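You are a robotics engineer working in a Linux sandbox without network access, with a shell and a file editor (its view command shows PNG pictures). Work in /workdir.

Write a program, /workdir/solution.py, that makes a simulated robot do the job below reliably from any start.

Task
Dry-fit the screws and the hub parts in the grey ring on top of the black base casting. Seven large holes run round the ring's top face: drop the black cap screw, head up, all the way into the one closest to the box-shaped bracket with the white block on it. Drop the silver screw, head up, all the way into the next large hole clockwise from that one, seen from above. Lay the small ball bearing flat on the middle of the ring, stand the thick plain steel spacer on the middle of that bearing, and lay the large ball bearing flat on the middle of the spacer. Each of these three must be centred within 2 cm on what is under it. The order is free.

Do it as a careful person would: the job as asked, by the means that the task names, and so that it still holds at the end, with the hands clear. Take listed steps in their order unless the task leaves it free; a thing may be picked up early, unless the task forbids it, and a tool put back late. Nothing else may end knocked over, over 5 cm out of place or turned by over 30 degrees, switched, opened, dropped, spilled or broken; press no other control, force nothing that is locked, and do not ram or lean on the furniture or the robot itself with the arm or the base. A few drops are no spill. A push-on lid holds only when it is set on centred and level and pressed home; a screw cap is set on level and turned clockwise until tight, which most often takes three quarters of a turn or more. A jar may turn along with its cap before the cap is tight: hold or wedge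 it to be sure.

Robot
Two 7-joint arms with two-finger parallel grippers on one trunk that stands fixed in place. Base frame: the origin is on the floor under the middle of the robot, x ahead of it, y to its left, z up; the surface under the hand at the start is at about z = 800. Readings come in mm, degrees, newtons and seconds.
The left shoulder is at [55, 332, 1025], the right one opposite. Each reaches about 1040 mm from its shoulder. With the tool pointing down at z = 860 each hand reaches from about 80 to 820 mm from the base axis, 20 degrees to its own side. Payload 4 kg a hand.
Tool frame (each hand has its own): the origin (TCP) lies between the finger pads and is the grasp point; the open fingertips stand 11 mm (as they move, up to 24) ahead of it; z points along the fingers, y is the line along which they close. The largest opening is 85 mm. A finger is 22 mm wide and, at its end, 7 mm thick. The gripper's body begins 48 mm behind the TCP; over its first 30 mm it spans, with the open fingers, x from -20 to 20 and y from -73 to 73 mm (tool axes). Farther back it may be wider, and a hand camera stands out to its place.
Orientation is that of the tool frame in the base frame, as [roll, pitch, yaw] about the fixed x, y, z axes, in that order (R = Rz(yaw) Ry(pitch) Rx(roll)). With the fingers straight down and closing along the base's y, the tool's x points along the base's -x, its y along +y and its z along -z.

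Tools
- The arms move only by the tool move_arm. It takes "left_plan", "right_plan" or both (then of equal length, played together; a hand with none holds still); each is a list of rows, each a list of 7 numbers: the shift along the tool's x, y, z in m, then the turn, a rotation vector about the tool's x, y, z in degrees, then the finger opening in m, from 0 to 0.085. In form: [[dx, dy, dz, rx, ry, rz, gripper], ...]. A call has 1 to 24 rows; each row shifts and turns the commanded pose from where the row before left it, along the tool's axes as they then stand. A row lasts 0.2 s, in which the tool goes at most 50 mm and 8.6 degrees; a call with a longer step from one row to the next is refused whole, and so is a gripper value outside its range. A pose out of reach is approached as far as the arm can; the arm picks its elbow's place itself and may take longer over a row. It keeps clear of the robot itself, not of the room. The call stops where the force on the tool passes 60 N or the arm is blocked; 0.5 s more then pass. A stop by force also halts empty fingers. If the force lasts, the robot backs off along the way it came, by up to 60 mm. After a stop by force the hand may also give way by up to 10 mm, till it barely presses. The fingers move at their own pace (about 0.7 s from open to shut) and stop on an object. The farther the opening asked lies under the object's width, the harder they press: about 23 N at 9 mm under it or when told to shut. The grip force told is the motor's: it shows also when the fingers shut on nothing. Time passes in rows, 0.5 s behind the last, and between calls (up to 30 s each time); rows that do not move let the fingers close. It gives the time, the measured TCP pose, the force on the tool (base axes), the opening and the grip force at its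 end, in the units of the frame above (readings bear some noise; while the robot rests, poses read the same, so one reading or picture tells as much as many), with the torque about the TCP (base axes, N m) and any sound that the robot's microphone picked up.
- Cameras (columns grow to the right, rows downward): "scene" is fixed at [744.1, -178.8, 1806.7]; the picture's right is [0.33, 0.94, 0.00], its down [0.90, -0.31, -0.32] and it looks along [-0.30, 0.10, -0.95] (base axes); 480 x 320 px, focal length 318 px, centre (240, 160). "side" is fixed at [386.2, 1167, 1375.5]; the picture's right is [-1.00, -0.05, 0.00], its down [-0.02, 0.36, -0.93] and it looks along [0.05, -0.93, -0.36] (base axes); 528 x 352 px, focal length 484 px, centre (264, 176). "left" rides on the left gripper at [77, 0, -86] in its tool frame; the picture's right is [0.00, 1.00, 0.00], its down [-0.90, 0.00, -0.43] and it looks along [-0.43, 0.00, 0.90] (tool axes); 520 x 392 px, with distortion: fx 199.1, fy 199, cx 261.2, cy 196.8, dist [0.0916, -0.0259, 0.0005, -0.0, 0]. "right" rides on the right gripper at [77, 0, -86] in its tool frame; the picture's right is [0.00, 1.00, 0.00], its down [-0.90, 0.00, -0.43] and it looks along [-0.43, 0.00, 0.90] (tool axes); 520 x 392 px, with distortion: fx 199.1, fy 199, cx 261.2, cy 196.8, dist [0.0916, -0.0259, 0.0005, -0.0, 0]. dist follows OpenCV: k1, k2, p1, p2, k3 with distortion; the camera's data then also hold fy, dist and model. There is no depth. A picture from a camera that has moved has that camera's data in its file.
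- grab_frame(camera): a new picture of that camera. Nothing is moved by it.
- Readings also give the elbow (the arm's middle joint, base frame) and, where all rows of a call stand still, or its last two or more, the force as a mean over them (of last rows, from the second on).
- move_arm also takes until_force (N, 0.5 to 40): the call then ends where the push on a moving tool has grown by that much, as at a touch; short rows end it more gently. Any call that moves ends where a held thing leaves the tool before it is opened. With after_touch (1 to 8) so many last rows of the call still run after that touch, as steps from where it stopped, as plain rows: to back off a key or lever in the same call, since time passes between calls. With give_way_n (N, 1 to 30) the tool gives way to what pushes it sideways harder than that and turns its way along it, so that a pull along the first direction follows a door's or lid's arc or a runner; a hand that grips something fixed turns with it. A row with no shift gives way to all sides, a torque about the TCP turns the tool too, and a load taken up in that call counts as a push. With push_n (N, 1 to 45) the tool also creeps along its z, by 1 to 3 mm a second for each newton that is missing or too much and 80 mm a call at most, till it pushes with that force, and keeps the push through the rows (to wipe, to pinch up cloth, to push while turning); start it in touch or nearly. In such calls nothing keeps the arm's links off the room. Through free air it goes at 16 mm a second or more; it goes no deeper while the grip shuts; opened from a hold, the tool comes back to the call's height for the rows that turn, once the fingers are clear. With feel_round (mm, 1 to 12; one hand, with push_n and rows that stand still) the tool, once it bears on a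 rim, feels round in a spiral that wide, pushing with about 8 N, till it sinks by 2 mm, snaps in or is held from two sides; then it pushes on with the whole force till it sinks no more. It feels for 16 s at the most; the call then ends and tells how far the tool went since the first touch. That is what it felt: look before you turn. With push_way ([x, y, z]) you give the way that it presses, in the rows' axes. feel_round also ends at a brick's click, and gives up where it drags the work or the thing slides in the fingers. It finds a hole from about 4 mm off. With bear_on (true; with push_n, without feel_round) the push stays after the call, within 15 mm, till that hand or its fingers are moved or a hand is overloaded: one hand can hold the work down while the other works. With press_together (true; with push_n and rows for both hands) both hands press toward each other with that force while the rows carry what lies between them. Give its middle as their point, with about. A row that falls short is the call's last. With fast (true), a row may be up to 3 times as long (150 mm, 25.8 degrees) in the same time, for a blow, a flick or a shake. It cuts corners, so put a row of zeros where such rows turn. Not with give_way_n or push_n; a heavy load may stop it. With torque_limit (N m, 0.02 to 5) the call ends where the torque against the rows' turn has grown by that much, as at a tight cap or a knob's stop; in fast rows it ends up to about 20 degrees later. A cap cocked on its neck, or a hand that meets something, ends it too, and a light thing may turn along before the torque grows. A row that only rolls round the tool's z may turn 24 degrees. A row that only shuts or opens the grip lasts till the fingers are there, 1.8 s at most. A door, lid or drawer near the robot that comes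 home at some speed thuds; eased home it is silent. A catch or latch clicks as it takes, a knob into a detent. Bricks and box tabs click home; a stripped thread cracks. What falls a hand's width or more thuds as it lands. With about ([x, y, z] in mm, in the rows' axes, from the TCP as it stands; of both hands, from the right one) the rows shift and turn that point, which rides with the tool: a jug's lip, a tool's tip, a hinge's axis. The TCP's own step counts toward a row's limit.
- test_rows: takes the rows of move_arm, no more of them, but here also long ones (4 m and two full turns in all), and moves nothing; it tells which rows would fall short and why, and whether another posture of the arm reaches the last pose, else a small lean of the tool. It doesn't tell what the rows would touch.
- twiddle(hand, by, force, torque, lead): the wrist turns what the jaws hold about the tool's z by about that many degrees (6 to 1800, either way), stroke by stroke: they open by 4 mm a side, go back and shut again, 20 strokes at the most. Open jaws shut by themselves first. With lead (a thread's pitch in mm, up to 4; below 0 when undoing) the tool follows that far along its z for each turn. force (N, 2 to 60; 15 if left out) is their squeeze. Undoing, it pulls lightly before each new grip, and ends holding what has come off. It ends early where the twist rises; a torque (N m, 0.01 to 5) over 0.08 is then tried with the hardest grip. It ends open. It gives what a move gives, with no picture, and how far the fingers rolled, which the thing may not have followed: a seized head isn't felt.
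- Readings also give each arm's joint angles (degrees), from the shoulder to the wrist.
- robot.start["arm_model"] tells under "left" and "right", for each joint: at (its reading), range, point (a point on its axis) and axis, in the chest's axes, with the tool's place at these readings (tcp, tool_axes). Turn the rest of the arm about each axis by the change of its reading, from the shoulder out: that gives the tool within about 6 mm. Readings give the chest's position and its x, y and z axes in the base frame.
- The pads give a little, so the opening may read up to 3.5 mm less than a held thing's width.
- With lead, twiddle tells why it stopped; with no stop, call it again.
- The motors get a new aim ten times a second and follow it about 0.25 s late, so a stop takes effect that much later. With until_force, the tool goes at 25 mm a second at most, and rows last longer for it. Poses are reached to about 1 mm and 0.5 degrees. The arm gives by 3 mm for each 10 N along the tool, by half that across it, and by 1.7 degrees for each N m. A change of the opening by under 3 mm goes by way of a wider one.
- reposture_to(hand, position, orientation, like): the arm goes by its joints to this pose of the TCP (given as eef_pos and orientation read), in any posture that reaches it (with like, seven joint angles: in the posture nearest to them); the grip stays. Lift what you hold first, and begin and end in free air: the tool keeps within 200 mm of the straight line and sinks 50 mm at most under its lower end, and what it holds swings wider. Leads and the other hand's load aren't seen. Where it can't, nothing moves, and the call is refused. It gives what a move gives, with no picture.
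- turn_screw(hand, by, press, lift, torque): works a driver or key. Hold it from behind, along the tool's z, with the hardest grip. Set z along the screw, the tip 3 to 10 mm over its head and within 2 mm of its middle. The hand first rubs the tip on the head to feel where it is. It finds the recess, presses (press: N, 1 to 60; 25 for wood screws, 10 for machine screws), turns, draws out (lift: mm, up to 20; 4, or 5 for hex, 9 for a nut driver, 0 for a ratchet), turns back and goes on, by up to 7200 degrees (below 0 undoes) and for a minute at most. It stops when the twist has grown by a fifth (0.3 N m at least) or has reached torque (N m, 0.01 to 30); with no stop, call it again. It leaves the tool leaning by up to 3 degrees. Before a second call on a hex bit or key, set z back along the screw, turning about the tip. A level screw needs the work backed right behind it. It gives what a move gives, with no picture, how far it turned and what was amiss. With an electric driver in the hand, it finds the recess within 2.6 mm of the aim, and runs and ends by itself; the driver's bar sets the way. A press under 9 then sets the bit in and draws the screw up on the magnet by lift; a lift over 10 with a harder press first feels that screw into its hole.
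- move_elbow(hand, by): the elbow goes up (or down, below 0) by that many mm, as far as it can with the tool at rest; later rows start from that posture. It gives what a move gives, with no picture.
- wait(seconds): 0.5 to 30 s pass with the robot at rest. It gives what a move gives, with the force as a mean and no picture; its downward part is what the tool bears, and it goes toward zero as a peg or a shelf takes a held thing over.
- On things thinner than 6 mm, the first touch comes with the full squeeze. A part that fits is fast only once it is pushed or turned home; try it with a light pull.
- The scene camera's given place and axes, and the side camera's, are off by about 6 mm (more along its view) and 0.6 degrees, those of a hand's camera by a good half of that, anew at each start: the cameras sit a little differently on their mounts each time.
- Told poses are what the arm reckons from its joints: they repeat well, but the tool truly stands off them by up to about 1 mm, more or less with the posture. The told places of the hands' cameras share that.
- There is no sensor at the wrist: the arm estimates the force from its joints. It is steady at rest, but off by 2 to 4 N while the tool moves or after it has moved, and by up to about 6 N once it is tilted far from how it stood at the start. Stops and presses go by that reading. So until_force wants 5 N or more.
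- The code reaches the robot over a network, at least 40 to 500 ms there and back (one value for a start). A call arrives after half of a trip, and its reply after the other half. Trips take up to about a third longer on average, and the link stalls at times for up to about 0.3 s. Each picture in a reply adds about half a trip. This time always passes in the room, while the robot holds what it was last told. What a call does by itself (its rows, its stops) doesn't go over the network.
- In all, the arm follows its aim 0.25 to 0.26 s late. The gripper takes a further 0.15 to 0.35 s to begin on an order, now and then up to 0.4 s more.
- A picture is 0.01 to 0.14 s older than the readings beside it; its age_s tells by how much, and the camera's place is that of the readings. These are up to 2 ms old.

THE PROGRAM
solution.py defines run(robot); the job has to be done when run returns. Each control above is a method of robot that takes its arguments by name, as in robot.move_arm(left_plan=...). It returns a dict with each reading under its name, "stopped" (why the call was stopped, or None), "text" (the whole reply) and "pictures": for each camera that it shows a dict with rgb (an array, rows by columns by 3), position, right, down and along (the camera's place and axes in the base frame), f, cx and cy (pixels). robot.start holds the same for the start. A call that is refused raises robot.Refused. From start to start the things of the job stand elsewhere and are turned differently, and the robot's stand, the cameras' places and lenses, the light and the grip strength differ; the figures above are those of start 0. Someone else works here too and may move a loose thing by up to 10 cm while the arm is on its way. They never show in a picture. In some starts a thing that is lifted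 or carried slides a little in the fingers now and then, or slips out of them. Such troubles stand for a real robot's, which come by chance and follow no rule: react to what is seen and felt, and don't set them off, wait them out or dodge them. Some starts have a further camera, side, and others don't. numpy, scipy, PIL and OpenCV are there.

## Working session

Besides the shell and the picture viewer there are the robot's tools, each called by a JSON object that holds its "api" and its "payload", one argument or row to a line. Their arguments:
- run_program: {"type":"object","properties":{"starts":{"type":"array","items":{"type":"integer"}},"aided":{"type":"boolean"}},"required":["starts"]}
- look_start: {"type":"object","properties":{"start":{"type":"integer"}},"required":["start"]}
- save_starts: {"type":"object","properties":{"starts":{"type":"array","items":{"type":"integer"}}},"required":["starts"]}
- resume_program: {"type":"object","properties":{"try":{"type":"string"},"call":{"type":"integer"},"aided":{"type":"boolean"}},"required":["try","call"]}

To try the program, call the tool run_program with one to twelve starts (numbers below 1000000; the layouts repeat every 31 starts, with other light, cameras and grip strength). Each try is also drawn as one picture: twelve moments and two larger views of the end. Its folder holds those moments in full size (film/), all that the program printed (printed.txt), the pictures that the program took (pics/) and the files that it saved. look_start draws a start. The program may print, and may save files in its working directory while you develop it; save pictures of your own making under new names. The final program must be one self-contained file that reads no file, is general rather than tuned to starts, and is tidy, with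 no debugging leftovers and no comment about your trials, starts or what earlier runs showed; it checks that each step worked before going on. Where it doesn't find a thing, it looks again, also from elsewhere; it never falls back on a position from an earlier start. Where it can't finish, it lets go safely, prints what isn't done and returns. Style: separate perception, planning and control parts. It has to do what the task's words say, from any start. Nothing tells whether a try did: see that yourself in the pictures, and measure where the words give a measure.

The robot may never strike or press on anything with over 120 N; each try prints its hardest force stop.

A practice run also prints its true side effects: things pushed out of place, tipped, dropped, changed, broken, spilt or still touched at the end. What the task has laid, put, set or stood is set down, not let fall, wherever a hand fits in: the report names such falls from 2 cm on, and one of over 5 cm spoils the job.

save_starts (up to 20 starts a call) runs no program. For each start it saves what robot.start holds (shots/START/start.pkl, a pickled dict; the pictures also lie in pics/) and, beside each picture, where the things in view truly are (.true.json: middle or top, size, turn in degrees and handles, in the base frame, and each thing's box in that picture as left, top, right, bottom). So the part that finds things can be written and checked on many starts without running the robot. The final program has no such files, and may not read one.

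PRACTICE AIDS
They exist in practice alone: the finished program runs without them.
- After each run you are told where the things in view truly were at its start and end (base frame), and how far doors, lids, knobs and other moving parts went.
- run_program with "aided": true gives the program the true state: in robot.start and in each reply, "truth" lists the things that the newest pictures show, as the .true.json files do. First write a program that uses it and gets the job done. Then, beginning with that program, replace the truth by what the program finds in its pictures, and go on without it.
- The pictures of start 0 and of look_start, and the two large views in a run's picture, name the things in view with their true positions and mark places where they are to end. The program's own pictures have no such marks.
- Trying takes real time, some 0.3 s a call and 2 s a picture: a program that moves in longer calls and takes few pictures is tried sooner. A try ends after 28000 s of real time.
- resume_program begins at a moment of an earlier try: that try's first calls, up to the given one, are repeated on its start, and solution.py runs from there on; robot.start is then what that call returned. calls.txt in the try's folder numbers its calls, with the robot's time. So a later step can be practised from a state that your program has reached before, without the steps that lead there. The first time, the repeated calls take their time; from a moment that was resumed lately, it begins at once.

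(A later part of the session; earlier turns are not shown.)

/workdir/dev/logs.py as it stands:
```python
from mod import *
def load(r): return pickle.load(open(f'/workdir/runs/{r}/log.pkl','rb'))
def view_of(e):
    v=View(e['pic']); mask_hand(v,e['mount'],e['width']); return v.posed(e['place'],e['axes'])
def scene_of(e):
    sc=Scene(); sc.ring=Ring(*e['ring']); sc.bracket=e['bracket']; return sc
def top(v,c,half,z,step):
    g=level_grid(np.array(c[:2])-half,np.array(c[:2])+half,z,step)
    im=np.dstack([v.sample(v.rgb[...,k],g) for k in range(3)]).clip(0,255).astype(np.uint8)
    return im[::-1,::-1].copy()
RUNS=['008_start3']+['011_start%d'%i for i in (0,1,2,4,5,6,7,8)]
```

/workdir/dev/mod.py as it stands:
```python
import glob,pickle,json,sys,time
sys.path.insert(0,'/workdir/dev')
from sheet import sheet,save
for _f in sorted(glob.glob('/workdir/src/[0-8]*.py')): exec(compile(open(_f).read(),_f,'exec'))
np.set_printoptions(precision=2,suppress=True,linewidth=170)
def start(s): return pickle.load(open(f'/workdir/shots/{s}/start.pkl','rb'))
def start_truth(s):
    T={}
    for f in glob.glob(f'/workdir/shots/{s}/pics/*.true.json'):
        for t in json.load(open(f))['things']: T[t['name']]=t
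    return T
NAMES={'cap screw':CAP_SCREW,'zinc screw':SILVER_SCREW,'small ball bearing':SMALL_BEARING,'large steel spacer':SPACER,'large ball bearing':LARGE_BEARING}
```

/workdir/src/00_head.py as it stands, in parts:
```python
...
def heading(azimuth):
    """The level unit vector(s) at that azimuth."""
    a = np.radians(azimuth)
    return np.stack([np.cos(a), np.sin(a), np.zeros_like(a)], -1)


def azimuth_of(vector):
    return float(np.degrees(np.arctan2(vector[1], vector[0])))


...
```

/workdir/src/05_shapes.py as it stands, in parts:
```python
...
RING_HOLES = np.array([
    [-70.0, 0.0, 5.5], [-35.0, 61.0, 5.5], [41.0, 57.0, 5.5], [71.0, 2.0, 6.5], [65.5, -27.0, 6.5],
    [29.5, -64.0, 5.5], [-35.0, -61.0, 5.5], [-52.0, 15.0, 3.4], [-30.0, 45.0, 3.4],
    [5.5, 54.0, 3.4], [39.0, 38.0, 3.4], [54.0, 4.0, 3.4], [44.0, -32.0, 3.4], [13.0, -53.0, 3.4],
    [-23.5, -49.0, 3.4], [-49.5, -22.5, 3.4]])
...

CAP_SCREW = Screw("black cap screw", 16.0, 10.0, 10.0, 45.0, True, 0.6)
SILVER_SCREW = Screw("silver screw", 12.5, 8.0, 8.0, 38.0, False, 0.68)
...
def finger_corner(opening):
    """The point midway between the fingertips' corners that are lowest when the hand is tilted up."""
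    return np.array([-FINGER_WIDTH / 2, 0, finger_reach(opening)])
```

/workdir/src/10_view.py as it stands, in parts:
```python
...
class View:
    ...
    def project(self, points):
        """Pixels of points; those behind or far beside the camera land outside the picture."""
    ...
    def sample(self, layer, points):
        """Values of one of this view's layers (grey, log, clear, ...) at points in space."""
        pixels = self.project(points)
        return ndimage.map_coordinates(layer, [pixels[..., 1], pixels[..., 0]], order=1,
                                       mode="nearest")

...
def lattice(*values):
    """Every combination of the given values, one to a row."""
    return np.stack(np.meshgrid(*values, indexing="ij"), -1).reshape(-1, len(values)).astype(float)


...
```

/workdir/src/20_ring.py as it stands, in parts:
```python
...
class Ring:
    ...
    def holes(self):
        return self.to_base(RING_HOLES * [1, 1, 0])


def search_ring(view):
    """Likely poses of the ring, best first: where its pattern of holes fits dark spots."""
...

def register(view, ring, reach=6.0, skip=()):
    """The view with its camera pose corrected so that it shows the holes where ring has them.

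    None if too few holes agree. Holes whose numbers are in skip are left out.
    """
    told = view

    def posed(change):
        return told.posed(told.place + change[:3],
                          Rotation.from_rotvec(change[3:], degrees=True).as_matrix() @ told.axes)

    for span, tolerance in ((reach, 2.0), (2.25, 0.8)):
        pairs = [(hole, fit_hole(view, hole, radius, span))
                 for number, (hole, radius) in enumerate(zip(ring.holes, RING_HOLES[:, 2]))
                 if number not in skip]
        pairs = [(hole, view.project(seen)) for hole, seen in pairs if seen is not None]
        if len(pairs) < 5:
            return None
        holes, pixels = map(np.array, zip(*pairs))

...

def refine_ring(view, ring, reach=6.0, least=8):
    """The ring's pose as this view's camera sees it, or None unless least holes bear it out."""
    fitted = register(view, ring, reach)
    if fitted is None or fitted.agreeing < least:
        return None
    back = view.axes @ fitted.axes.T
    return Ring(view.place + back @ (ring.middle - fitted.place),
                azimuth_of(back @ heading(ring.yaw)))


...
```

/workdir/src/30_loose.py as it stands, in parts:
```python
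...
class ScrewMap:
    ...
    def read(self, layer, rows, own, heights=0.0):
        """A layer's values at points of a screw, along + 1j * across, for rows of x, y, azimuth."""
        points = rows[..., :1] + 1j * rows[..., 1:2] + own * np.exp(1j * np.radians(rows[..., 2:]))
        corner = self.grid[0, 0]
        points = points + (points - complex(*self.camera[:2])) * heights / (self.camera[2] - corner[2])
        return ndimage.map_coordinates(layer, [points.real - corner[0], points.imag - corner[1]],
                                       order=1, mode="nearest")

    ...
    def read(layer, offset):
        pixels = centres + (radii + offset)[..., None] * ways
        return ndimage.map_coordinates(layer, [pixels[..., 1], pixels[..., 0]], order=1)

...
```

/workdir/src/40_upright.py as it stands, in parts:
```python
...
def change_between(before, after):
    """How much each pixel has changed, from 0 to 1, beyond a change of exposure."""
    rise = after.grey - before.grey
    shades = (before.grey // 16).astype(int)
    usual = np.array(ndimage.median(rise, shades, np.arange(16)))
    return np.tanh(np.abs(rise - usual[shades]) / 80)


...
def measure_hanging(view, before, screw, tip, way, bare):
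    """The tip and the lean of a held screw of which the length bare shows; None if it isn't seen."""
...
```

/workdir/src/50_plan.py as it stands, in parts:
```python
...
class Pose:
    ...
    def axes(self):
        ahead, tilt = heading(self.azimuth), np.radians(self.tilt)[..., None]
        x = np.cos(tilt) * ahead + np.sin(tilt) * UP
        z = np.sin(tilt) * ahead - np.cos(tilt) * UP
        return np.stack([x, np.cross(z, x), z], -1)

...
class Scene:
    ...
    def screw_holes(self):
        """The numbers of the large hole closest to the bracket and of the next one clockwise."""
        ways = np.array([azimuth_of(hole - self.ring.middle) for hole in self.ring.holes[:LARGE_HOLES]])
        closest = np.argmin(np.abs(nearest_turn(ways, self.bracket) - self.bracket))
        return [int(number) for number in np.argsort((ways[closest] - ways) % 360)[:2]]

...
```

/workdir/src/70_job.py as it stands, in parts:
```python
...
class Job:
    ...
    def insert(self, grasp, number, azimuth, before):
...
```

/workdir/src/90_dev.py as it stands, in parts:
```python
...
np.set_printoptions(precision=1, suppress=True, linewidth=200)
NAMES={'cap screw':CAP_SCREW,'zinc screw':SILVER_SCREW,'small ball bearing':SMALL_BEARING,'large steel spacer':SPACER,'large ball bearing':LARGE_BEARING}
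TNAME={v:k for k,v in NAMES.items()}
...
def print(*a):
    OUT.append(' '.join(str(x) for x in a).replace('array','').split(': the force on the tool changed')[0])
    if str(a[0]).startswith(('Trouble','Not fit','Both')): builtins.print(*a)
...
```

```bash
cd /workdir && cat > /tmp/a.py <<'EOF'
import sys; sys.path.insert(0,'/workdir/dev')
from logs import *
import os
for r in sorted(os.listdir('/workdir/runs')):
    if not os.path.exists(f'/workdir/runs/{r}/log.pkl') or r<'011': continue
    L=load(r)
    m={e['hand']:e['mount'] for e in L}
    rz=[e['ring'][0] for e in L if e['ring']]
    print(r,m,rz[1] if len(rz)>1 else '',rz[-1])
L=load('015_start15')
for i in (4,7,10,12,14,16): e=L[i]; print(i,e['az'],e['tilt'],e['tcp'])
ims=[cv2.resize(np.asarray(L[i]['pic']['rgb'])[100:392,110:410],None,fx=2,fy=2,interpolation=cv2.INTER_CUBIC) for i in (4,10,16)]
cv2.imwrite('/tmp/z.png',np.hstack(ims)[...,::-1])
EOF
python /tmp/a.py; grep -h -B1 -A1 -E "move R 1 .* w 1[0-6]\.[0-9] " runs/01[15]*/dev.txt | grep -E "8[23][0-9]\.[0-9]\] w" | sed 's/ q \[[^]]*\] el \[[^]]*\]//' | head -90
```

```text
011_start0 {'right': array([ 74.75,  -3.31, -85.97]), 'left': array([ 74.81,  -2.69, -90.56])} [ 719.26 -149.82 1133.76] [ 718.87 -149.65 1133.23]
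011_start1 {'right': array([ 77.44,   1.53, -85.88]), 'left': array([ 72.22,  -1.38, -88.69])} [ 668.48 -198.41 1135.04] [ 668.56 -198.38 1135.43]
011_start2 {'right': array([ 79.97,   2.69, -88.72]), 'left': array([ 83.25,  -0.72, -88.91])} [ 667.99 -198.19 1134.11] [ 668.8  -199.21 1131.9 ]
011_start4 {'right': array([ 78.06,   0.56, -85.41]), 'left': array([ 78.  ,   1.03, -90.31])} [ 669.02 -250.11 1133.59] [ 669.45 -249.93 1132.49]
011_start5 {'right': array([ 76.31,  -0.16, -90.22]), 'left': array([ 79.38,  -3.56, -93.59])} [ 668.18 -250.23 1132.64] [ 669.27 -249.33 1132.16]
011_start6 {'right': array([ 76.5 ,  -0.97, -82.41]), 'left': array([ 75.97,  -4.44, -89.34])} [ 719.08 -199.1  1135.43] [ 718.54 -198.8  1133.13]
011_start7 {'right': array([ 80.19,   3.72, -91.28]), 'left': array([ 70.22,  -0.81, -83.59])} [ 668.38 -150.   1133.64] [ 668.29 -149.58 1133.24]
011_start8 {'right': array([ 73.88,   1.28, -85.19]), 'left': array([ 76.44,  -3.25, -89.75])} [ 669.58 -148.8  1134.68] [ 669.25 -148.69 1134.94]
013_start2 {'right': array([ 79.97,   2.69, -88.69])}  [ 669.95 -198.99 1132.64]
013_start8 {'right': array([ 73.84,   1.31, -85.12])}  [ 671.89 -147.63 1136.61]
014_start3 {'right': array([ 73.81,  -0.12, -80.69])} [ 668.64 -199.72 1133.89] [ 668.64 -199.72 1133.89]
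014_start6 {'right': array([ 76.47,  -0.97, -82.38])} [ 719.24 -198.98 1134.96] [ 719.24 -198.98 1134.96]
014_start7 {'right': array([ 80.19,   3.72, -91.28])} [ 668.55 -150.28 1134.1 ] [ 668.55 -150.28 1134.1 ]
015_start10 {'right': array([ 80.88,  -2.62, -95.12]), 'left': array([ 78.78,   1.59, -89.34])} [ 719.82 -250.2  1134.03] [ 719.3  -248.53 1132.66]
015_start11 {'right': array([ 76.41,   1.84, -88.19]), 'left': array([ 77.03,  -4.84, -97.06])} [ 718.77 -200.93 1133.66] [ 719.06 -200.66 1132.55]
015_start12 {'right': array([ 76.97,   1.69, -95.25]), 'left': array([ 76.44,   0.47, -89.12])} [ 669.03 -199.8  1134.24] [ 668.26 -199.81 1135.05]
015_start13 {'right': array([ 79.91,  -0.56, -84.88]), 'left': array([ 77.44,  -1.09, -95.28])} [ 668.17 -199.79 1132.94] [ 668.27 -199.23 1133.21]
015_start14 {'right': array([ 76.66,  -1.53, -88.97]), 'left': array([ 81.88,   0.88, -91.47])} [ 669.24 -200.59 1134.3 ] [ 669.77 -199.97 1134.04]
015_start15 {'right': array([ 74.5 ,   2.16, -83.06]), 'left': array([ 78.78,   1.5 , -93.69])} [ 668.53 -149.24 1132.02] [ 668.84 -148.27 1130.87]
015_start16 {'right': array([ 75.38,   0.84, -89.  ]), 'left': array([ 73.94,  -2.5 , -85.5 ])} [ 669.3  -250.9  1134.58] [ 668.64 -250.82 1135.49]
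015_start2 {'right': array([ 79.97,   2.69, -88.72]), 'left': array([ 83.28,  -0.72, -88.94])} [ 667.9  -198.94 1134.43] [ 668.31 -198.01 1133.03]
4 193.40000000000003 -5.8999999999999995 [513.7 197.4 865.6]
7 205.81045285682455 -6.000009071870259 [527.1 191.  866.8]
10 203.4207911892804 -12.000017747255384 [526.6 190.8 869.4]
12 199.90000000000003 -12.3 [529.1 201.8 868.7]
14 200.258417500247 -12.000070989277818 [533.8 208.  869.9]
16 0.08794179487398424 73.70021157453763 [ 612.5  -89.1 1180.8]
   #23 t53 move R 8 [568.8, 197.7, 828.4] w 35.2 F [1.2, -0.1, 2.1]  
   #24 t54 move R 1 [568.9, 197.7, 828.7] w 12.5 F [1.0, -0.2, 1.7]  
   #51 t102 move R 8 [565.5, 95.7, 825.2] w 37.8 F [-0.5, 0.4, -0.1]  
   #52 t104 move R 1 [565.5, 95.8, 825.7] w 15.7 F [-0.3, -0.2, 0.3]  
   #23 t50 move R 8 [519.3, 147.5, 826.6] w 35.2 F [-0.8, -0.8, 0.0]  
   #24 t51 move R 1 [519.3, 147.7, 826.9] w 12.4 F [-0.7, -0.6, -0.3]  
   #48 t100 move R 8 [513.5, 47.9, 825.8] w 37.6 F [-0.4, -0.5, 0.1]  
   #49 t102 move R 1 [513.5, 48.0, 826.2] w 15.6 F [-0.4, -0.4, 0.4]  
   #23 t57 move R 8 [520.6, 148.8, 826.0] w 34.8 F [-0.4, -0.3, 2.2]  
   #24 t58 move R 1 [521.2, 149.2, 826.3] w 12.4 F [-0.2, -0.4, 0.6]  
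   #51 t114 move R 8 [514.4, 48.1, 825.8] w 38.0 F [1.0, 1.0, 1.9]  
   #52 t116 move R 1 [514.3, 48.2, 825.9] w 15.6 F [1.3, -0.2, 1.7]  
   #23 t56 move R 8 [520.7, 97.9, 825.8] w 35.1 F [-1.2, -0.7, 2.9]  
   #24 t57 move R 1 [520.7, 98.1, 826.2] w 12.5 F [-0.7, 0.1, 2.9]  
   #48 t107 move R 8 [514.4, -4.1, 826.3] w 38.2 F [-0.2, 1.0, 2.6]  
   #49 t109 move R 1 [514.5, -4.1, 826.7] w 15.6 F [-0.1, 0.5, 1.9]  
   #23 t50 move R 8 [520.0, 96.9, 826.5] w 33.9 F [-1.7, -0.6, 0.5]  
   #24 t51 move R 1 [520.1, 97.1, 827.3] w 12.2 F [-1.4, -0.2, -0.2]  
   #50 t104 move R 8 [513.6, -4.3, 825.8] w 38.5 F [-1.3, 0.2, 0.0]  
   #51 t105 move R 1 [513.7, -3.8, 826.0] w 15.7 F [-0.7, -0.3, -0.5]  
   #23 t58 move R 8 [570.8, 149.5, 827.1] w 34.8 F [0.3, 0.4, -0.6]  
   #24 t59 move R 1 [570.8, 149.6, 827.4] w 12.4 F [0.7, 0.1, -0.5]  
   #48 t116 move R 8 [565.0, 47.3, 826.8] w 37.6 F [0.3, 0.5, 0.1]  
   #49 t117 move R 1 [564.9, 47.5, 826.8] w 15.6 F [-0.1, 0.6, 0.4]  
   #23 t50 move R 8 [520.9, 197.0, 827.3] w 34.7 F [1.3, 1.9, 0.7]  
   #24 t51 move R 1 [520.9, 197.1, 827.2] w 12.5 F [0.9, 0.1, 1.3]  
   #49 t102 move R 8 [513.5, 95.8, 825.2] w 38.6 F [1.6, 1.1, -1.5]  
   #50 t103 move R 1 [514.0, 96.0, 826.5] w 15.6 F [0.8, 1.1, 0.3]  
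   #23 t54 move R 8 [518.7, 197.5, 827.2] w 35.2 F [1.7, 1.6, 0.2]  
   #24 t55 move R 1 [518.7, 197.7, 828.3] w 12.3 F [0.9, 1.1, 1.7]  
   #55 t111 move R 8 [515.1, 97.5, 826.1] w 38.0 F [1.4, 0.1, 1.0]  
   #56 t113 move R 1 [515.0, 97.6, 826.2] w 15.6 F [1.3, 0.5, 0.7]  
   #22 t50 move R 8 [566.9, 96.9, 825.5] w 34.5 F [0.9, 1.1, 1.9]  
   #23 t52 move R 1 [566.9, 96.8, 827.2] w 12.4 F [0.8, 1.4, 1.3]  
   #52 t102 move R 8 [564.5, -4.2, 826.0] w 38.0 F [0.2, 3.6, 2.4]  
   #53 t103 move R 1 [564.5, -4.0, 826.0] w 15.6 F [0.1, 3.0, 2.4]  
   #22 t53 move R 8 [565.1, 146.5, 826.4] w 34.8 F [0.8, -0.2, 1.2]  
   #23 t54 move R 1 [565.3, 146.8, 828.2] w 12.0 F [0.4, -1.1, 1.4]  
   #52 t104 move R 8 [564.1, 46.8, 825.6] w 38.4 F [0.7, -1.0, 0.2]  
   #53 t105 move R 1 [564.3, 46.7, 825.9] w 15.6 F [0.2, -0.7, 0.1]  
   #23 t48 move R 8 [514.5, 146.6, 826.2] w 34.5 F [-0.1, -0.5, -0.1]  
   #24 t49 move R 1 [514.5, 146.5, 826.2] w 12.3 F [-0.9, -0.2, 0.9]  
   #65 t124 move R 8 [509.9, 165.9, 826.6] w 34.5 F [-0.6, 1.6, 2.2]  
   #66 t126 move R 1 [509.8, 165.9, 827.6] w 12.0 F [-0.1, -0.3, 0.2]  
   #100 t192 move R 8 [516.7, 163.0, 827.2] w 34.5 F [-1.1, 0.8, 0.4]  
   #101 t193 move R 1 [516.5, 163.0, 826.9] w 12.3 F [-1.4, -0.3, 0.5]  
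   #127 t239 move R 8 [513.8, 46.2, 826.0] w 38.0 F [-1.5, -0.7, 2.7]  
   #128 t240 move R 1 [513.7, 46.4, 826.4] w 15.6 F [-0.8, 0.3, 0.8]  
   #23 t50 move R 8 [516.4, 145.2, 827.0] w 34.8 F [-2.3, -0.3, -1.2]  
   #24 t52 move R 1 [516.3, 145.2, 826.8] w 12.4 F [-0.6, -0.6, -1.0]  
   #51 t102 move R 8 [513.2, 46.3, 826.1] w 38.4 F [-2.8, -2.1, -0.2]  
   #52 t104 move R 1 [513.3, 46.3, 826.1] w 15.6 F [-2.0, -1.8, -0.5]  
   #22 t48 move R 8 [516.3, 146.9, 826.6] w 34.7 F [0.9, 0.6, 0.3]  
   #23 t50 move R 1 [516.5, 146.8, 826.7] w 12.4 F [-1.3, 1.4, 0.8]  
   #49 t98 move R 8 [514.5, 45.8, 826.3] w 37.5 F [0.0, 1.9, -0.6]  
   #50 t100 move R 1 [514.5, 45.7, 826.2] w 15.5 F [-1.6, 0.9, 0.0]  
   #23 t50 move R 8 [515.0, 195.9, 827.8] w 33.9 F [0.1, 0.3, 1.1]  
   #24 t52 move R 1 [514.5, 196.4, 829.4] w 10.9 F [-0.5, -1.1, 3.1]  
   #41 t87 move R 8 [526.3, 190.4, 827.6] w 35.2 F [-0.6, 0.1, 0.6]  
   #42 t88 move R 1 [526.0, 190.3, 829.2] w 10.9 F [-2.3, 0.1, 3.6]  
   #91 t184 move R 8 [531.8, 206.9, 827.8] w 35.2 F [-0.1, -0.1, 1.4]  
   #92 t186 move R 1 [531.8, 206.9, 827.9] w 12.2 F [0.4, 0.0, 0.1]  
   #124 t237 move R 8 [514.1, 96.9, 825.8] w 37.8 F [-0.8, -1.2, 0.1]  
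   #125 t238 move R 1 [514.0, 96.9, 825.6] w 15.7 F [-0.2, -1.3, -0.2]  
   #22 t46 move R 8 [516.9, 93.2, 826.3] w 34.8 F [-1.9, 1.6, -1.2]  
   #23 t48 move R 1 [516.8, 93.3, 826.4] w 12.4 F [-1.5, 2.3, -1.4]  
   #49 t94 move R 8 [515.0, -4.4, 825.6] w 38.0 F [-0.5, -0.2, -0.5]  
   #50 t95 move R 1 [515.0, -4.4, 825.9] w 15.6 F [-0.5, 0.0, 0.5]  
   #23 t55 move R 8 [516.8, 147.5, 826.5] w 34.8 F [1.7, 0.2, -0.6]  
   #24 t57 move R 1 [516.7, 147.6, 826.3] w 12.4 F [0.9, 0.1, -0.2]  
   #52 t115 move R 8 [513.3, 47.7, 826.1] w 38.0 F [2.0, -0.7, 0.4]  
   #53 t116 move R 1 [513.3, 47.7, 826.5] w 15.6 F [1.1, -1.2, -0.2]  
```

View /tmp/z.png

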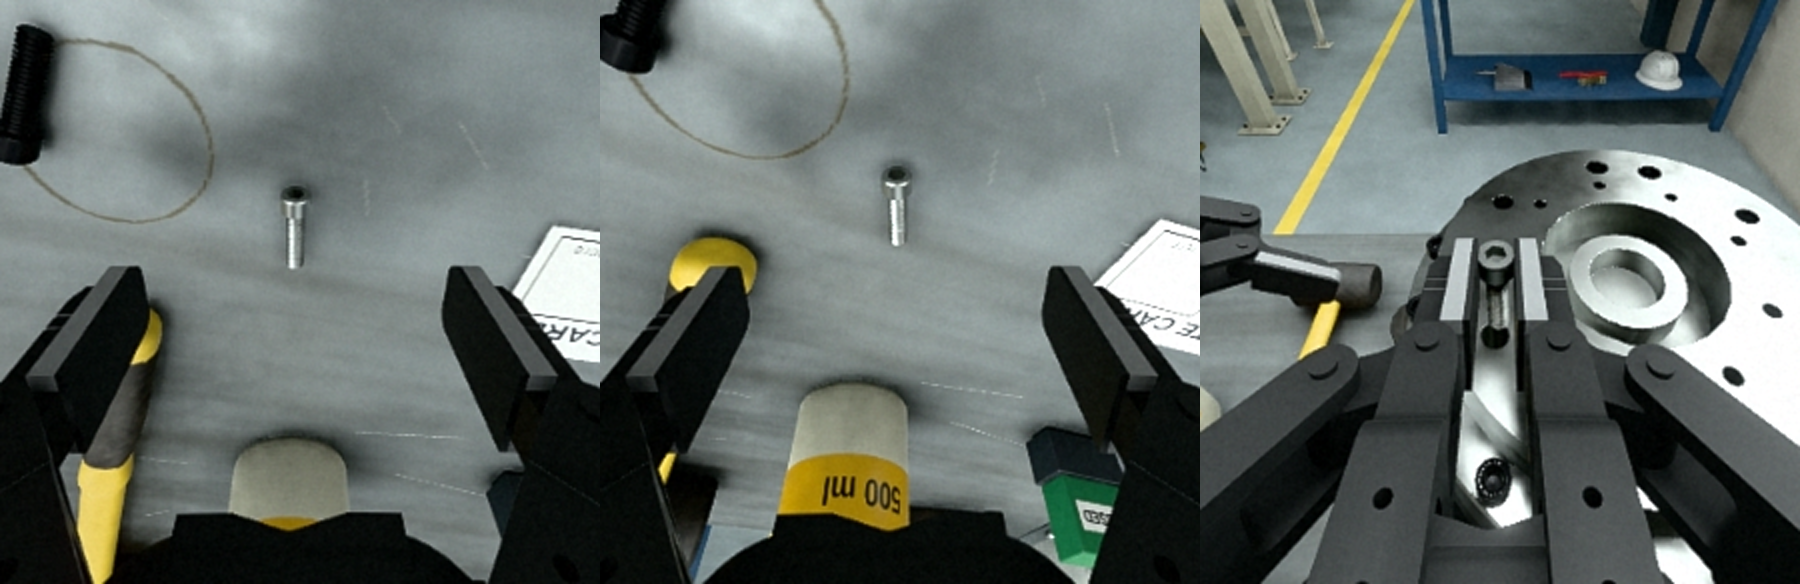

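```bash
cd /workdir && cat > /tmp/a.py <<'EOF'
import sys; sys.path.insert(0,'/workdir/dev')
from logs import *
import os
L=load('015_start15')
ims=[]
for i,e in enumerate(L):
    if e['hand']!='left': continue
    v=view_of(e); ring=Ring(*e['ring'])
    out=[]
    for reach in (6,9,12):
        f=register(v,ring,reach)
        out.append(None if f is None else (f.agreeing,f.place-v.place))
    print(i,e['who'][-2:],out)
    if len(ims)<2:
        im=cv2.resize(np.asarray(e['pic']['rgb']),None,fx=4,fy=4,interpolation=cv2.INTER_CUBIC)
        for p in v.project(ring.holes): cv2.circle(im,tuple(((p+.5)*4).astype(int)),3,(255,0,0),-1)
        ims.append(im[350:1100,500:1600])
cv2.imwrite('/tmp/z.png',np.vstack(ims)[...,::-1])
EOF
python /tmp/a.py
```

```text
15 ['drop_in', 'calibrate'] [(16, array([-2.52, -0.94, -4.65])), (16, array([-2.64, -1.12, -4.31])), (16, array([-2.68, -1.12, -4.25]))]
17 ['watch', 'look'] [None, (12, array([-3.71, -0.59, -4.62])), (12, array([-3.77, -0.6 , -4.63]))]
19 ['watch', 'look'] [None, (13, array([-4.26,  0.04, -5.84])), (14, array([-4.49, -0.33, -5.16]))]
21 ['watch', 'look'] [(13, array([-4.44, -0.35, -5.18])), (14, array([-4.68, -0.73, -4.39])), (14, array([-4.68, -0.71, -4.34]))]
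22 ['watch', 'look'] [None, (14, array([-5.04, -1.06, -4.57])), (14, array([-5.01, -1.06, -4.56]))]
25 ['drop_in', 'calibrate'] [None, (14, array([-5.13, -1.13, -4.52])), (14, array([-5.  , -1.03, -4.53]))]
27 ['watch', 'look'] [None, None, (14, array([-3.22, -0.18, -5.09]))]
28 ['watch', 'look'] [None, None, (13, array([-2.49, -0.13, -5.69]))]
```

View /tmp/z.png

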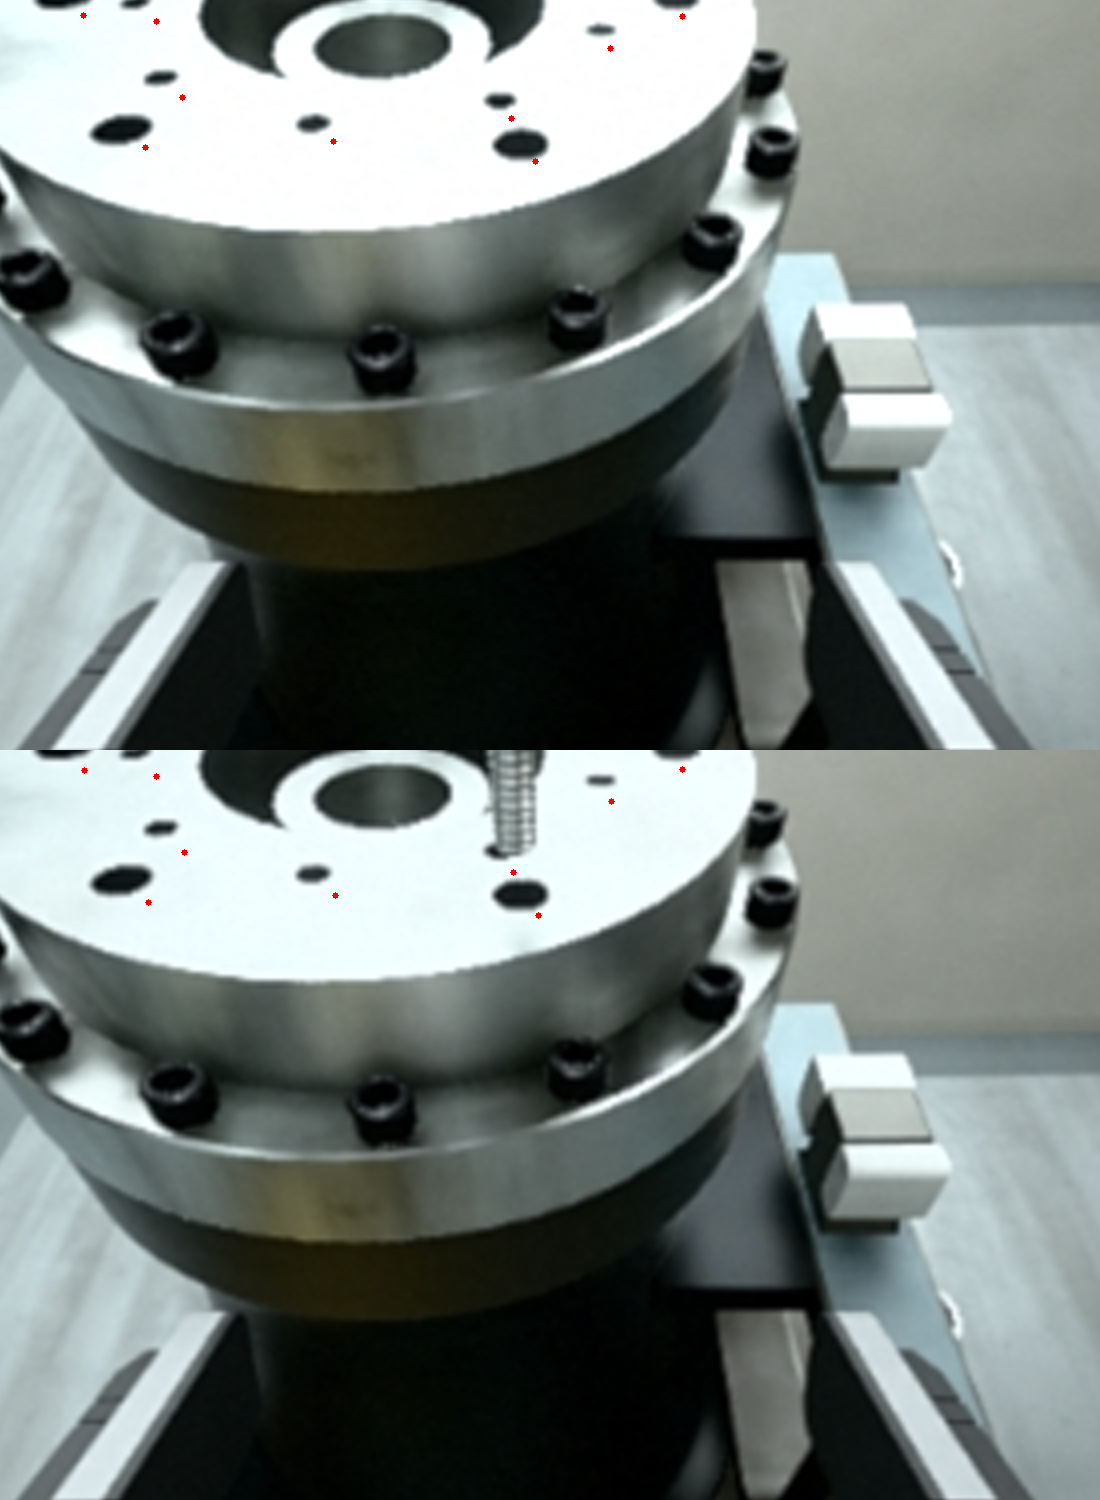

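```bash
cd /workdir && cp -r src /tmp/src_old && python - <<'EOF'
p='src/20_ring.py'
s=open(p).read()
s=s.replace('''def register(view, ring, reach=6.0, skip=()):''','''def slide_onto(view, ring):
    """The view with its camera shifted across its line of sight so that the holes fall on dark spots."""
    around = ring.holes[:, None] + (RING_HOLES[:, 2, None, None] + 3) * heading(np.arange(0, 360, 45))
    shifts = lattice(*[np.arange(-12, 12.5)] * 2) @ view.axes[:, :2].T
    depths = (view.sample(view.log, around - shifts[:, None, None]).min(axis=2)
              - view.sample(view.log, ring.holes - shifts[:, None]))
    best = np.argmax(np.tanh(np.maximum(depths, 0)).sum(axis=1))
    return view.posed(view.place + shifts[best], view.axes)


def register(view, ring, skip=()):''')
s=s.replace('''    told = view

''','''    told, view = view, slide_onto(view, ring)

''')
s=s.replace("((reach, 2.0), (2.25, 0.8))","((4.5, 2.0), (2.25, 0.8))")
s=s.replace("def refine_ring(view, ring, reach=6.0, least=8):","def refine_ring(view, ring, least=8):")
s=s.replace("register(view, ring, reach)","register(view, ring)")
open(p,'w').write(s)
EOF
cat > /tmp/a.py <<'EOF'
import sys; sys.path.insert(0,'/workdir/dev')
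from logs import *
import os, mod
old={}
for f in sorted(glob.glob('/tmp/src_old/[0-2]*.py')): exec(open(f).read(),old)
for r in sorted(os.listdir('/workdir/runs')):
    if not os.path.exists(f'/workdir/runs/{r}/log.pkl') or r[:3] not in('011','015'): continue
    L=load(r); line=[]
    for i,e in enumerate(L):
        if not (e['hand']=='left' or 'line_up' in e['who'] or 'survey_casting' in e['who']): continue
        v=view_of(e)
        ring=Ring(*e['ring']) if e['ring'] else search_ring(v)[0]
        a=old['register'](v,ring); t=time.time(); b=register(v,ring); t=time.time()-t
        d=np.abs(a.project(ring.holes)-b.project(ring.holes)).max() if a and b else -1
        line.append('%s%d:%s/%s%s'%(e['hand'][0],i,a and a.agreeing,b and b.agreeing,' d%.1f'%d if d>.3 else ''))
    print(r,' '.join(line))
EOF
python /tmp/a.py; grep -n -E "hanging|Trouble|standing|inserted" runs/015_start12/dev.txt | cut -c1-200;  grep -h -E "hanging" runs/015_start1[013456]/dev.txt | cut -c1-150
```

```text
011_start0 r0:16/16 r1:15/15 l5:16/16 r6:10/10 l7:14/14 l8:14/14 l11:14/14 r12:10/10 l13:14/14 l14:14/14
011_start1 r0:16/15 r1:15/15 l5:16/16 r6:8/8 l7:15/15 l8:15/15 l11:14/14 r12:10/10 l13:14/14 r14:9/9 l15:14/14 l16:14/13
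011_start2 r0:15/15 r1:14/14 l5:15/15 r6:7/7 l7:14/14 r8:7/7 l9:12/12 l10:14/14 l13:14/14 r14:10/10 l15:14/14 l16:14/14
011_start4 r0:16/16 r1:15/15 l5:16/16 r6:8/8 l7:14/14 l8:14/14 l11:13/13 r12:7/7 l13:14/14 l14:14/14
011_start5 r0:16/16 r1:14/14 l5:16/16 r6:8/8 l7:14/14 l8:15/15 l11:14/14 r12:6/8 d1.9 l13:14/14 l14:14/14
011_start6 r0:16/16 r1:15/15 l5:16/16 r6:9/9 l7:14/14 l8:15/15 l11:14/14 r12:10/10 l13:14/14 l14:14/14
011_start7 r0:16/16 r1:14/14 l5:16/16 r6:10/10 l7:14/14 l8:14/14 l11:15/15 r12:10/10 l13:15/15 l14:14/14
011_start8 r0:16/16 r1:15/15 l5:16/16 r6:10/10 l7:14/14 r8:10/10 l9:14/14 r10:10/10 l11:14/14 l12:14/14 l15:14/14 r16:9/9 l17:14/14 l18:14/14
015_start10 r0:16/16 r1:14/14 l5:16/16 r6:9/9 l7:14/14 r8:6/6 l9:15/15 l10:13/13 l13:14/14 r14:9/9 l15:14/14 l16:14/14
015_start11 r0:16/16 r1:14/14 l5:16/16 r6:8/8 l7:13/13 r8:8/8 l9:15/15 l10:14/14 l13:14/14 r14:10/10 l15:14/14 l16:14/14
015_start12 r0:16/16 r1:14/14 l5:16/16 r6:8/8 l7:15/15 r8:6/6 l9:15/15 r10:7/7 l11:15/15 l15:16/16 r16:8/8 l17:12/12 l21:16/16 r22:8/8 l23:14/14 l24:14/14 l27:14/14 r28:8/8 l29:14/14 l30:13/13
015_start13 r0:16/16 r1:15/15 l5:16/16 r6:9/9 l7:15/15 l8:14/14 l11:14/14 r12:10/10 l13:14/14 l14:14/14
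015_start14 r0:16/16 r1:14/14 l5:16/16 r6:8/8 l7:14/14 l8:14/14 l11:14/14 r12:8/8 l13:14/14 l14:14/14
015_start15 r0:16/16 r1:14/14 l15:16/16 r16:10/10 l17:None/12 r18:10/10 l19:None/14 r20:10/10 l21:13/14 d0.5 l22:None/14 l25:None/14 r26:9/9 l27:None/14 l28:None/13
015_start16 r0:16/16 r1:14/14 l5:16/16 r6:9/9 l7:14/14 l8:14/14 l11:13/13 r12:8/8 l13:14/14 l14:14/14
015_start2 r0:15/15 r1:14/14 l5:16/16 r6:8/8 l7:14/14 l8:14/14 l11:14/14 r12:9/8 l13:14/14 r14:11/11 l15:14/14 l16:14/14
35:hanging (([-2.3,  0. , -2.3]), 2.8125) 0.5037031173706055 14.689792567390896 hole [ 632.9 -138.7 1133.8]
40:hanging (([1.8, 0. , 0.3]), -3.1875) 0.41224268078804016 17.25846951694325 hole [ 634.1 -139.2 1133.5]
44:hanging (([-0.3,  0. , -1.5]), -3.1875) 0.48746249079704285 16.783191964524804 hole [ 633.1 -139.  1133.2]
45:Trouble: the silver screw doesn't hang upright.
82:hanging None 0.05221698805689812 13.336565281275625 hole [ 633.  -138.8 1133.4]
83:Trouble: the silver screw isn't seen under the fingers.
119:hanging (([-4.3,  0. , -0.5]), 1.96875) 0.5116845965385437 13.338252145485512 hole [ 632.6 -139.4 1133.2]
122:inserted [  0.1   0.  -15.6]
127:standing -0.71875 0.5659447312355042
150:hanging (([-1.6,  0.4, -3.5]), -1.6875) 0.9266022443771362 20.50011358110919 hole [ 598.3 -200.6 1135.1]
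154:inserted [  0.1   0.2 -19.6]
159:standing 0.21875 0.5787690281867981
212:Trouble: the spacer has slipped out of the fingers.
273:Trouble: the large bearing has slipped out of the fingers.
hanging (([-3.2,  0. , -2.3]), 3.5625) 0.5144636631011963 14.696090003534664 hole [ 683.2 -188.9 1134.7]
hanging (([1.1, 0. , 1. ]), -0.5625) 0.4446013569831848 17.40601045896301 hole [ 683.6 -188.8 1134.6]
hanging (([-1.3,  0.2, -0.8]), -1.125) 0.9258251190185547 20.501419739894118 hole [ 649.3 -248.9 1132.7]
hanging (([-1.6,  0. , -2.1]), 2.8125) 0.6259398460388184 13.334166905920029 hole [ 682.3 -139.8 1133.7]
hanging (([ 1. ,  0. , -0.3]), -2.0625) 0.5998566746711731 15.582521983972583 hole [ 682.6 -140.1 1132.9]
hanging (([-2.1,  0. , -1.2]), -1.96875) 0.9111164212226868 20.52830633845474 hole [ 649.1 -200.3 1132.6]
hanging (([-3.2,  0. , -1.5]), -0.1875) 0.601235032081604 14.68977217403858 hole [ 632.1 -138.9 1133.3]
hanging (([-2.3,  0.6,  0.5]), 2.15625) 0.9248054027557373 20.492042615020182 hole [ 598.3 -199.8 1133.2]
hanging (([-2.1,  0. , -1.6]), 2.34375) 0.6212377548217773 14.689760804733169 hole [ 633.2 -139.8 1134.1]
hanging (([-0.5,  0.1, -0.2]), 0.65625) 0.9224181771278381 20.501282298858996 hole [ 599.8 -199.9 1134. ]
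hanging (([2.2, 0. , 1.2]), 3.1875) 0.6274062991142273 12.220932840145224 hole [ 632.6  -88.1 1131.4]
hanging (([0.4, 0. , 0.7]), -3.75) 0.6779748797416687 10.780349467443102 hole [ 632.5  -87.6 1131.2]
hanging (([-3.9,  0. , -4.6]), 0.375) 0.6912816762924194 10.3584431655961 hole [ 632.2  -88.2 1131.8]
hanging (([ 1.5, -0.1,  3.5]), 0.65625) 0.955155611038208 20.48279637360565 hole [ 598.8 -148.9 1130.9]
hanging (([-0.9,  0.1, -2.6]), 0.9375) 0.5508254766464233 14.689854208730594 hole [ 633.3 -190.5 1134.5]
hanging (([-2.1,  0.7,  1.1]), 0.84375) 0.9477913975715637 20.501362336215834 hole [ 598.6 -251.4 1135.5]
```

```bash
cd /workdir && cat > dev/ev_hang.py <<'EOF'
import sys; sys.path.insert(0,'/workdir/dev')
from logs import *
import os, mod
ims=[]
for r in sys.argv[1:]:
    L=load(r)
    for i,e in enumerate(L):
        if e['hand']!='left': continue
        if 'calibrate' in e['who']: before=view_of(e); continue
        if 'line_up' not in e['who']: continue
        sc=scene_of(e); screw=CAP_SCREW if 'cap' in e['grasp'][0] else SILVER_SCREW
        n=sc.screw_holes()[0 if screw is CAP_SCREW else 1]
        v=register(view_of(e),sc.ring,skip=[n])
        tip=e['rtcp']+e['rtool']@e['grasp'][1]; corner=e['rtcp']+e['rtool']@finger_corner(screw.width)
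        bare=np.clip(corner[2]-tip[2]-8,10,24)
        way=heading(azimuth_of(e['rtool'][:,2]))
        m=measure_hanging(v,before,screw,tip,way,bare)
        T=e['truth'].get('cap screw' if screw is CAP_SCREW else 'zinc screw')
        print(r,i,screw.name[:5],'bare %.0f'%bare,m and (m[0]-tip,round(m[1],1)),'c %.2f'%measure_hanging.contrast,'above hole',m and round(m[0][2]-sc.ring.middle[2]), T and (T['centre'],T['tilt']), m and m[0])
        if screw is SILVER_SCREW:
            c=v.project(tip).round().astype(int)
            ch=change_between(before,v)
            crop=lambda a: cv2.resize(a[c[1]-45:c[1]+25,c[0]-25:c[0]+25].astype(np.uint8),None,fx=5,fy=5,interpolation=cv2.INTER_NEAREST)
            a=crop(np.dstack([ch*255]*3))
            if m: cv2.circle(a,tuple(((v.project(m[0])-c+[25.5,45.5])*5).astype(int)),3,(255,0,0),-1)
            ims.append(np.vstack([crop(before.rgb),crop(v.rgb),a]))
cv2.imwrite('/tmp/z.png',np.hstack(ims[:8])[...,::-1])
EOF
python dev/ev_hang.py 015_start12 015_start15
```

```text
015_start12 7 silve bare 15 (array([-2.31,  0.  , -2.31]), 2.8) c 0.51 above hole 9 ([634.0, -140.0, 1162.0], 1) [ 631.43 -140.18 1143.09]
015_start12 9 silve bare 17 (array([ 1.78, -0.  ,  0.28]), -3.2) c 0.41 above hole 13 ([635.0, -138.0, 1165.0], 3) [ 634.77 -138.74 1146.44]
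015_start12 11 silve bare 17 (array([-0.31, -0.  , -1.47]), -3.2) c 0.48 above hole 11 ([635.0, -138.0, 1165.0], 1) [ 633.82 -138.53 1144.12]
015_start12 17 silve bare 13 None c 0.05 above hole None ([634.0, -139.0, 1160.0], 1) None
015_start12 23 silve bare 13 (array([-4.25,  0.  , -0.47]), 1.9) c 0.51 above hole 12 ([631.0, -138.0, 1165.0], 1) [ 628.8  -137.96 1145.43]
015_start12 29 black bare 21 (array([-1.6 ,  0.42, -3.5 ]), -1.7) c 0.93 above hole 7 ([598.0, -200.0, 1163.0], 1) [ 596.43 -200.22 1142.35]
015_start15 17 silve bare 12 (array([-0.28, -0.  , -3.34]), 1.3) c 0.63 above hole 8 ([636.0, -90.0, 1161.0], 1) [ 633.75  -89.01 1139.79]
015_start15 19 silve bare 11 (array([-2.56,  0.01, -4.44]), -3.9) c 0.67 above hole 8 ([632.0, -89.0, 1161.0], 4) [ 630.58  -88.   1139.34]
015_start15 21 silve bare 10 (array([-3.91, -0.  , -4.44]), 0.4) c 0.69 above hole 7 ([631.0, -89.0, 1160.0], 1) [ 628.53  -87.68 1139.25]
015_start15 27 black bare 20 (array([-0.69,  0.06, -1.81]), 0.6) c 0.96 above hole 11 ([599.0, -151.0, 1167.0], 1) [ 597.25 -149.57 1141.97]
```

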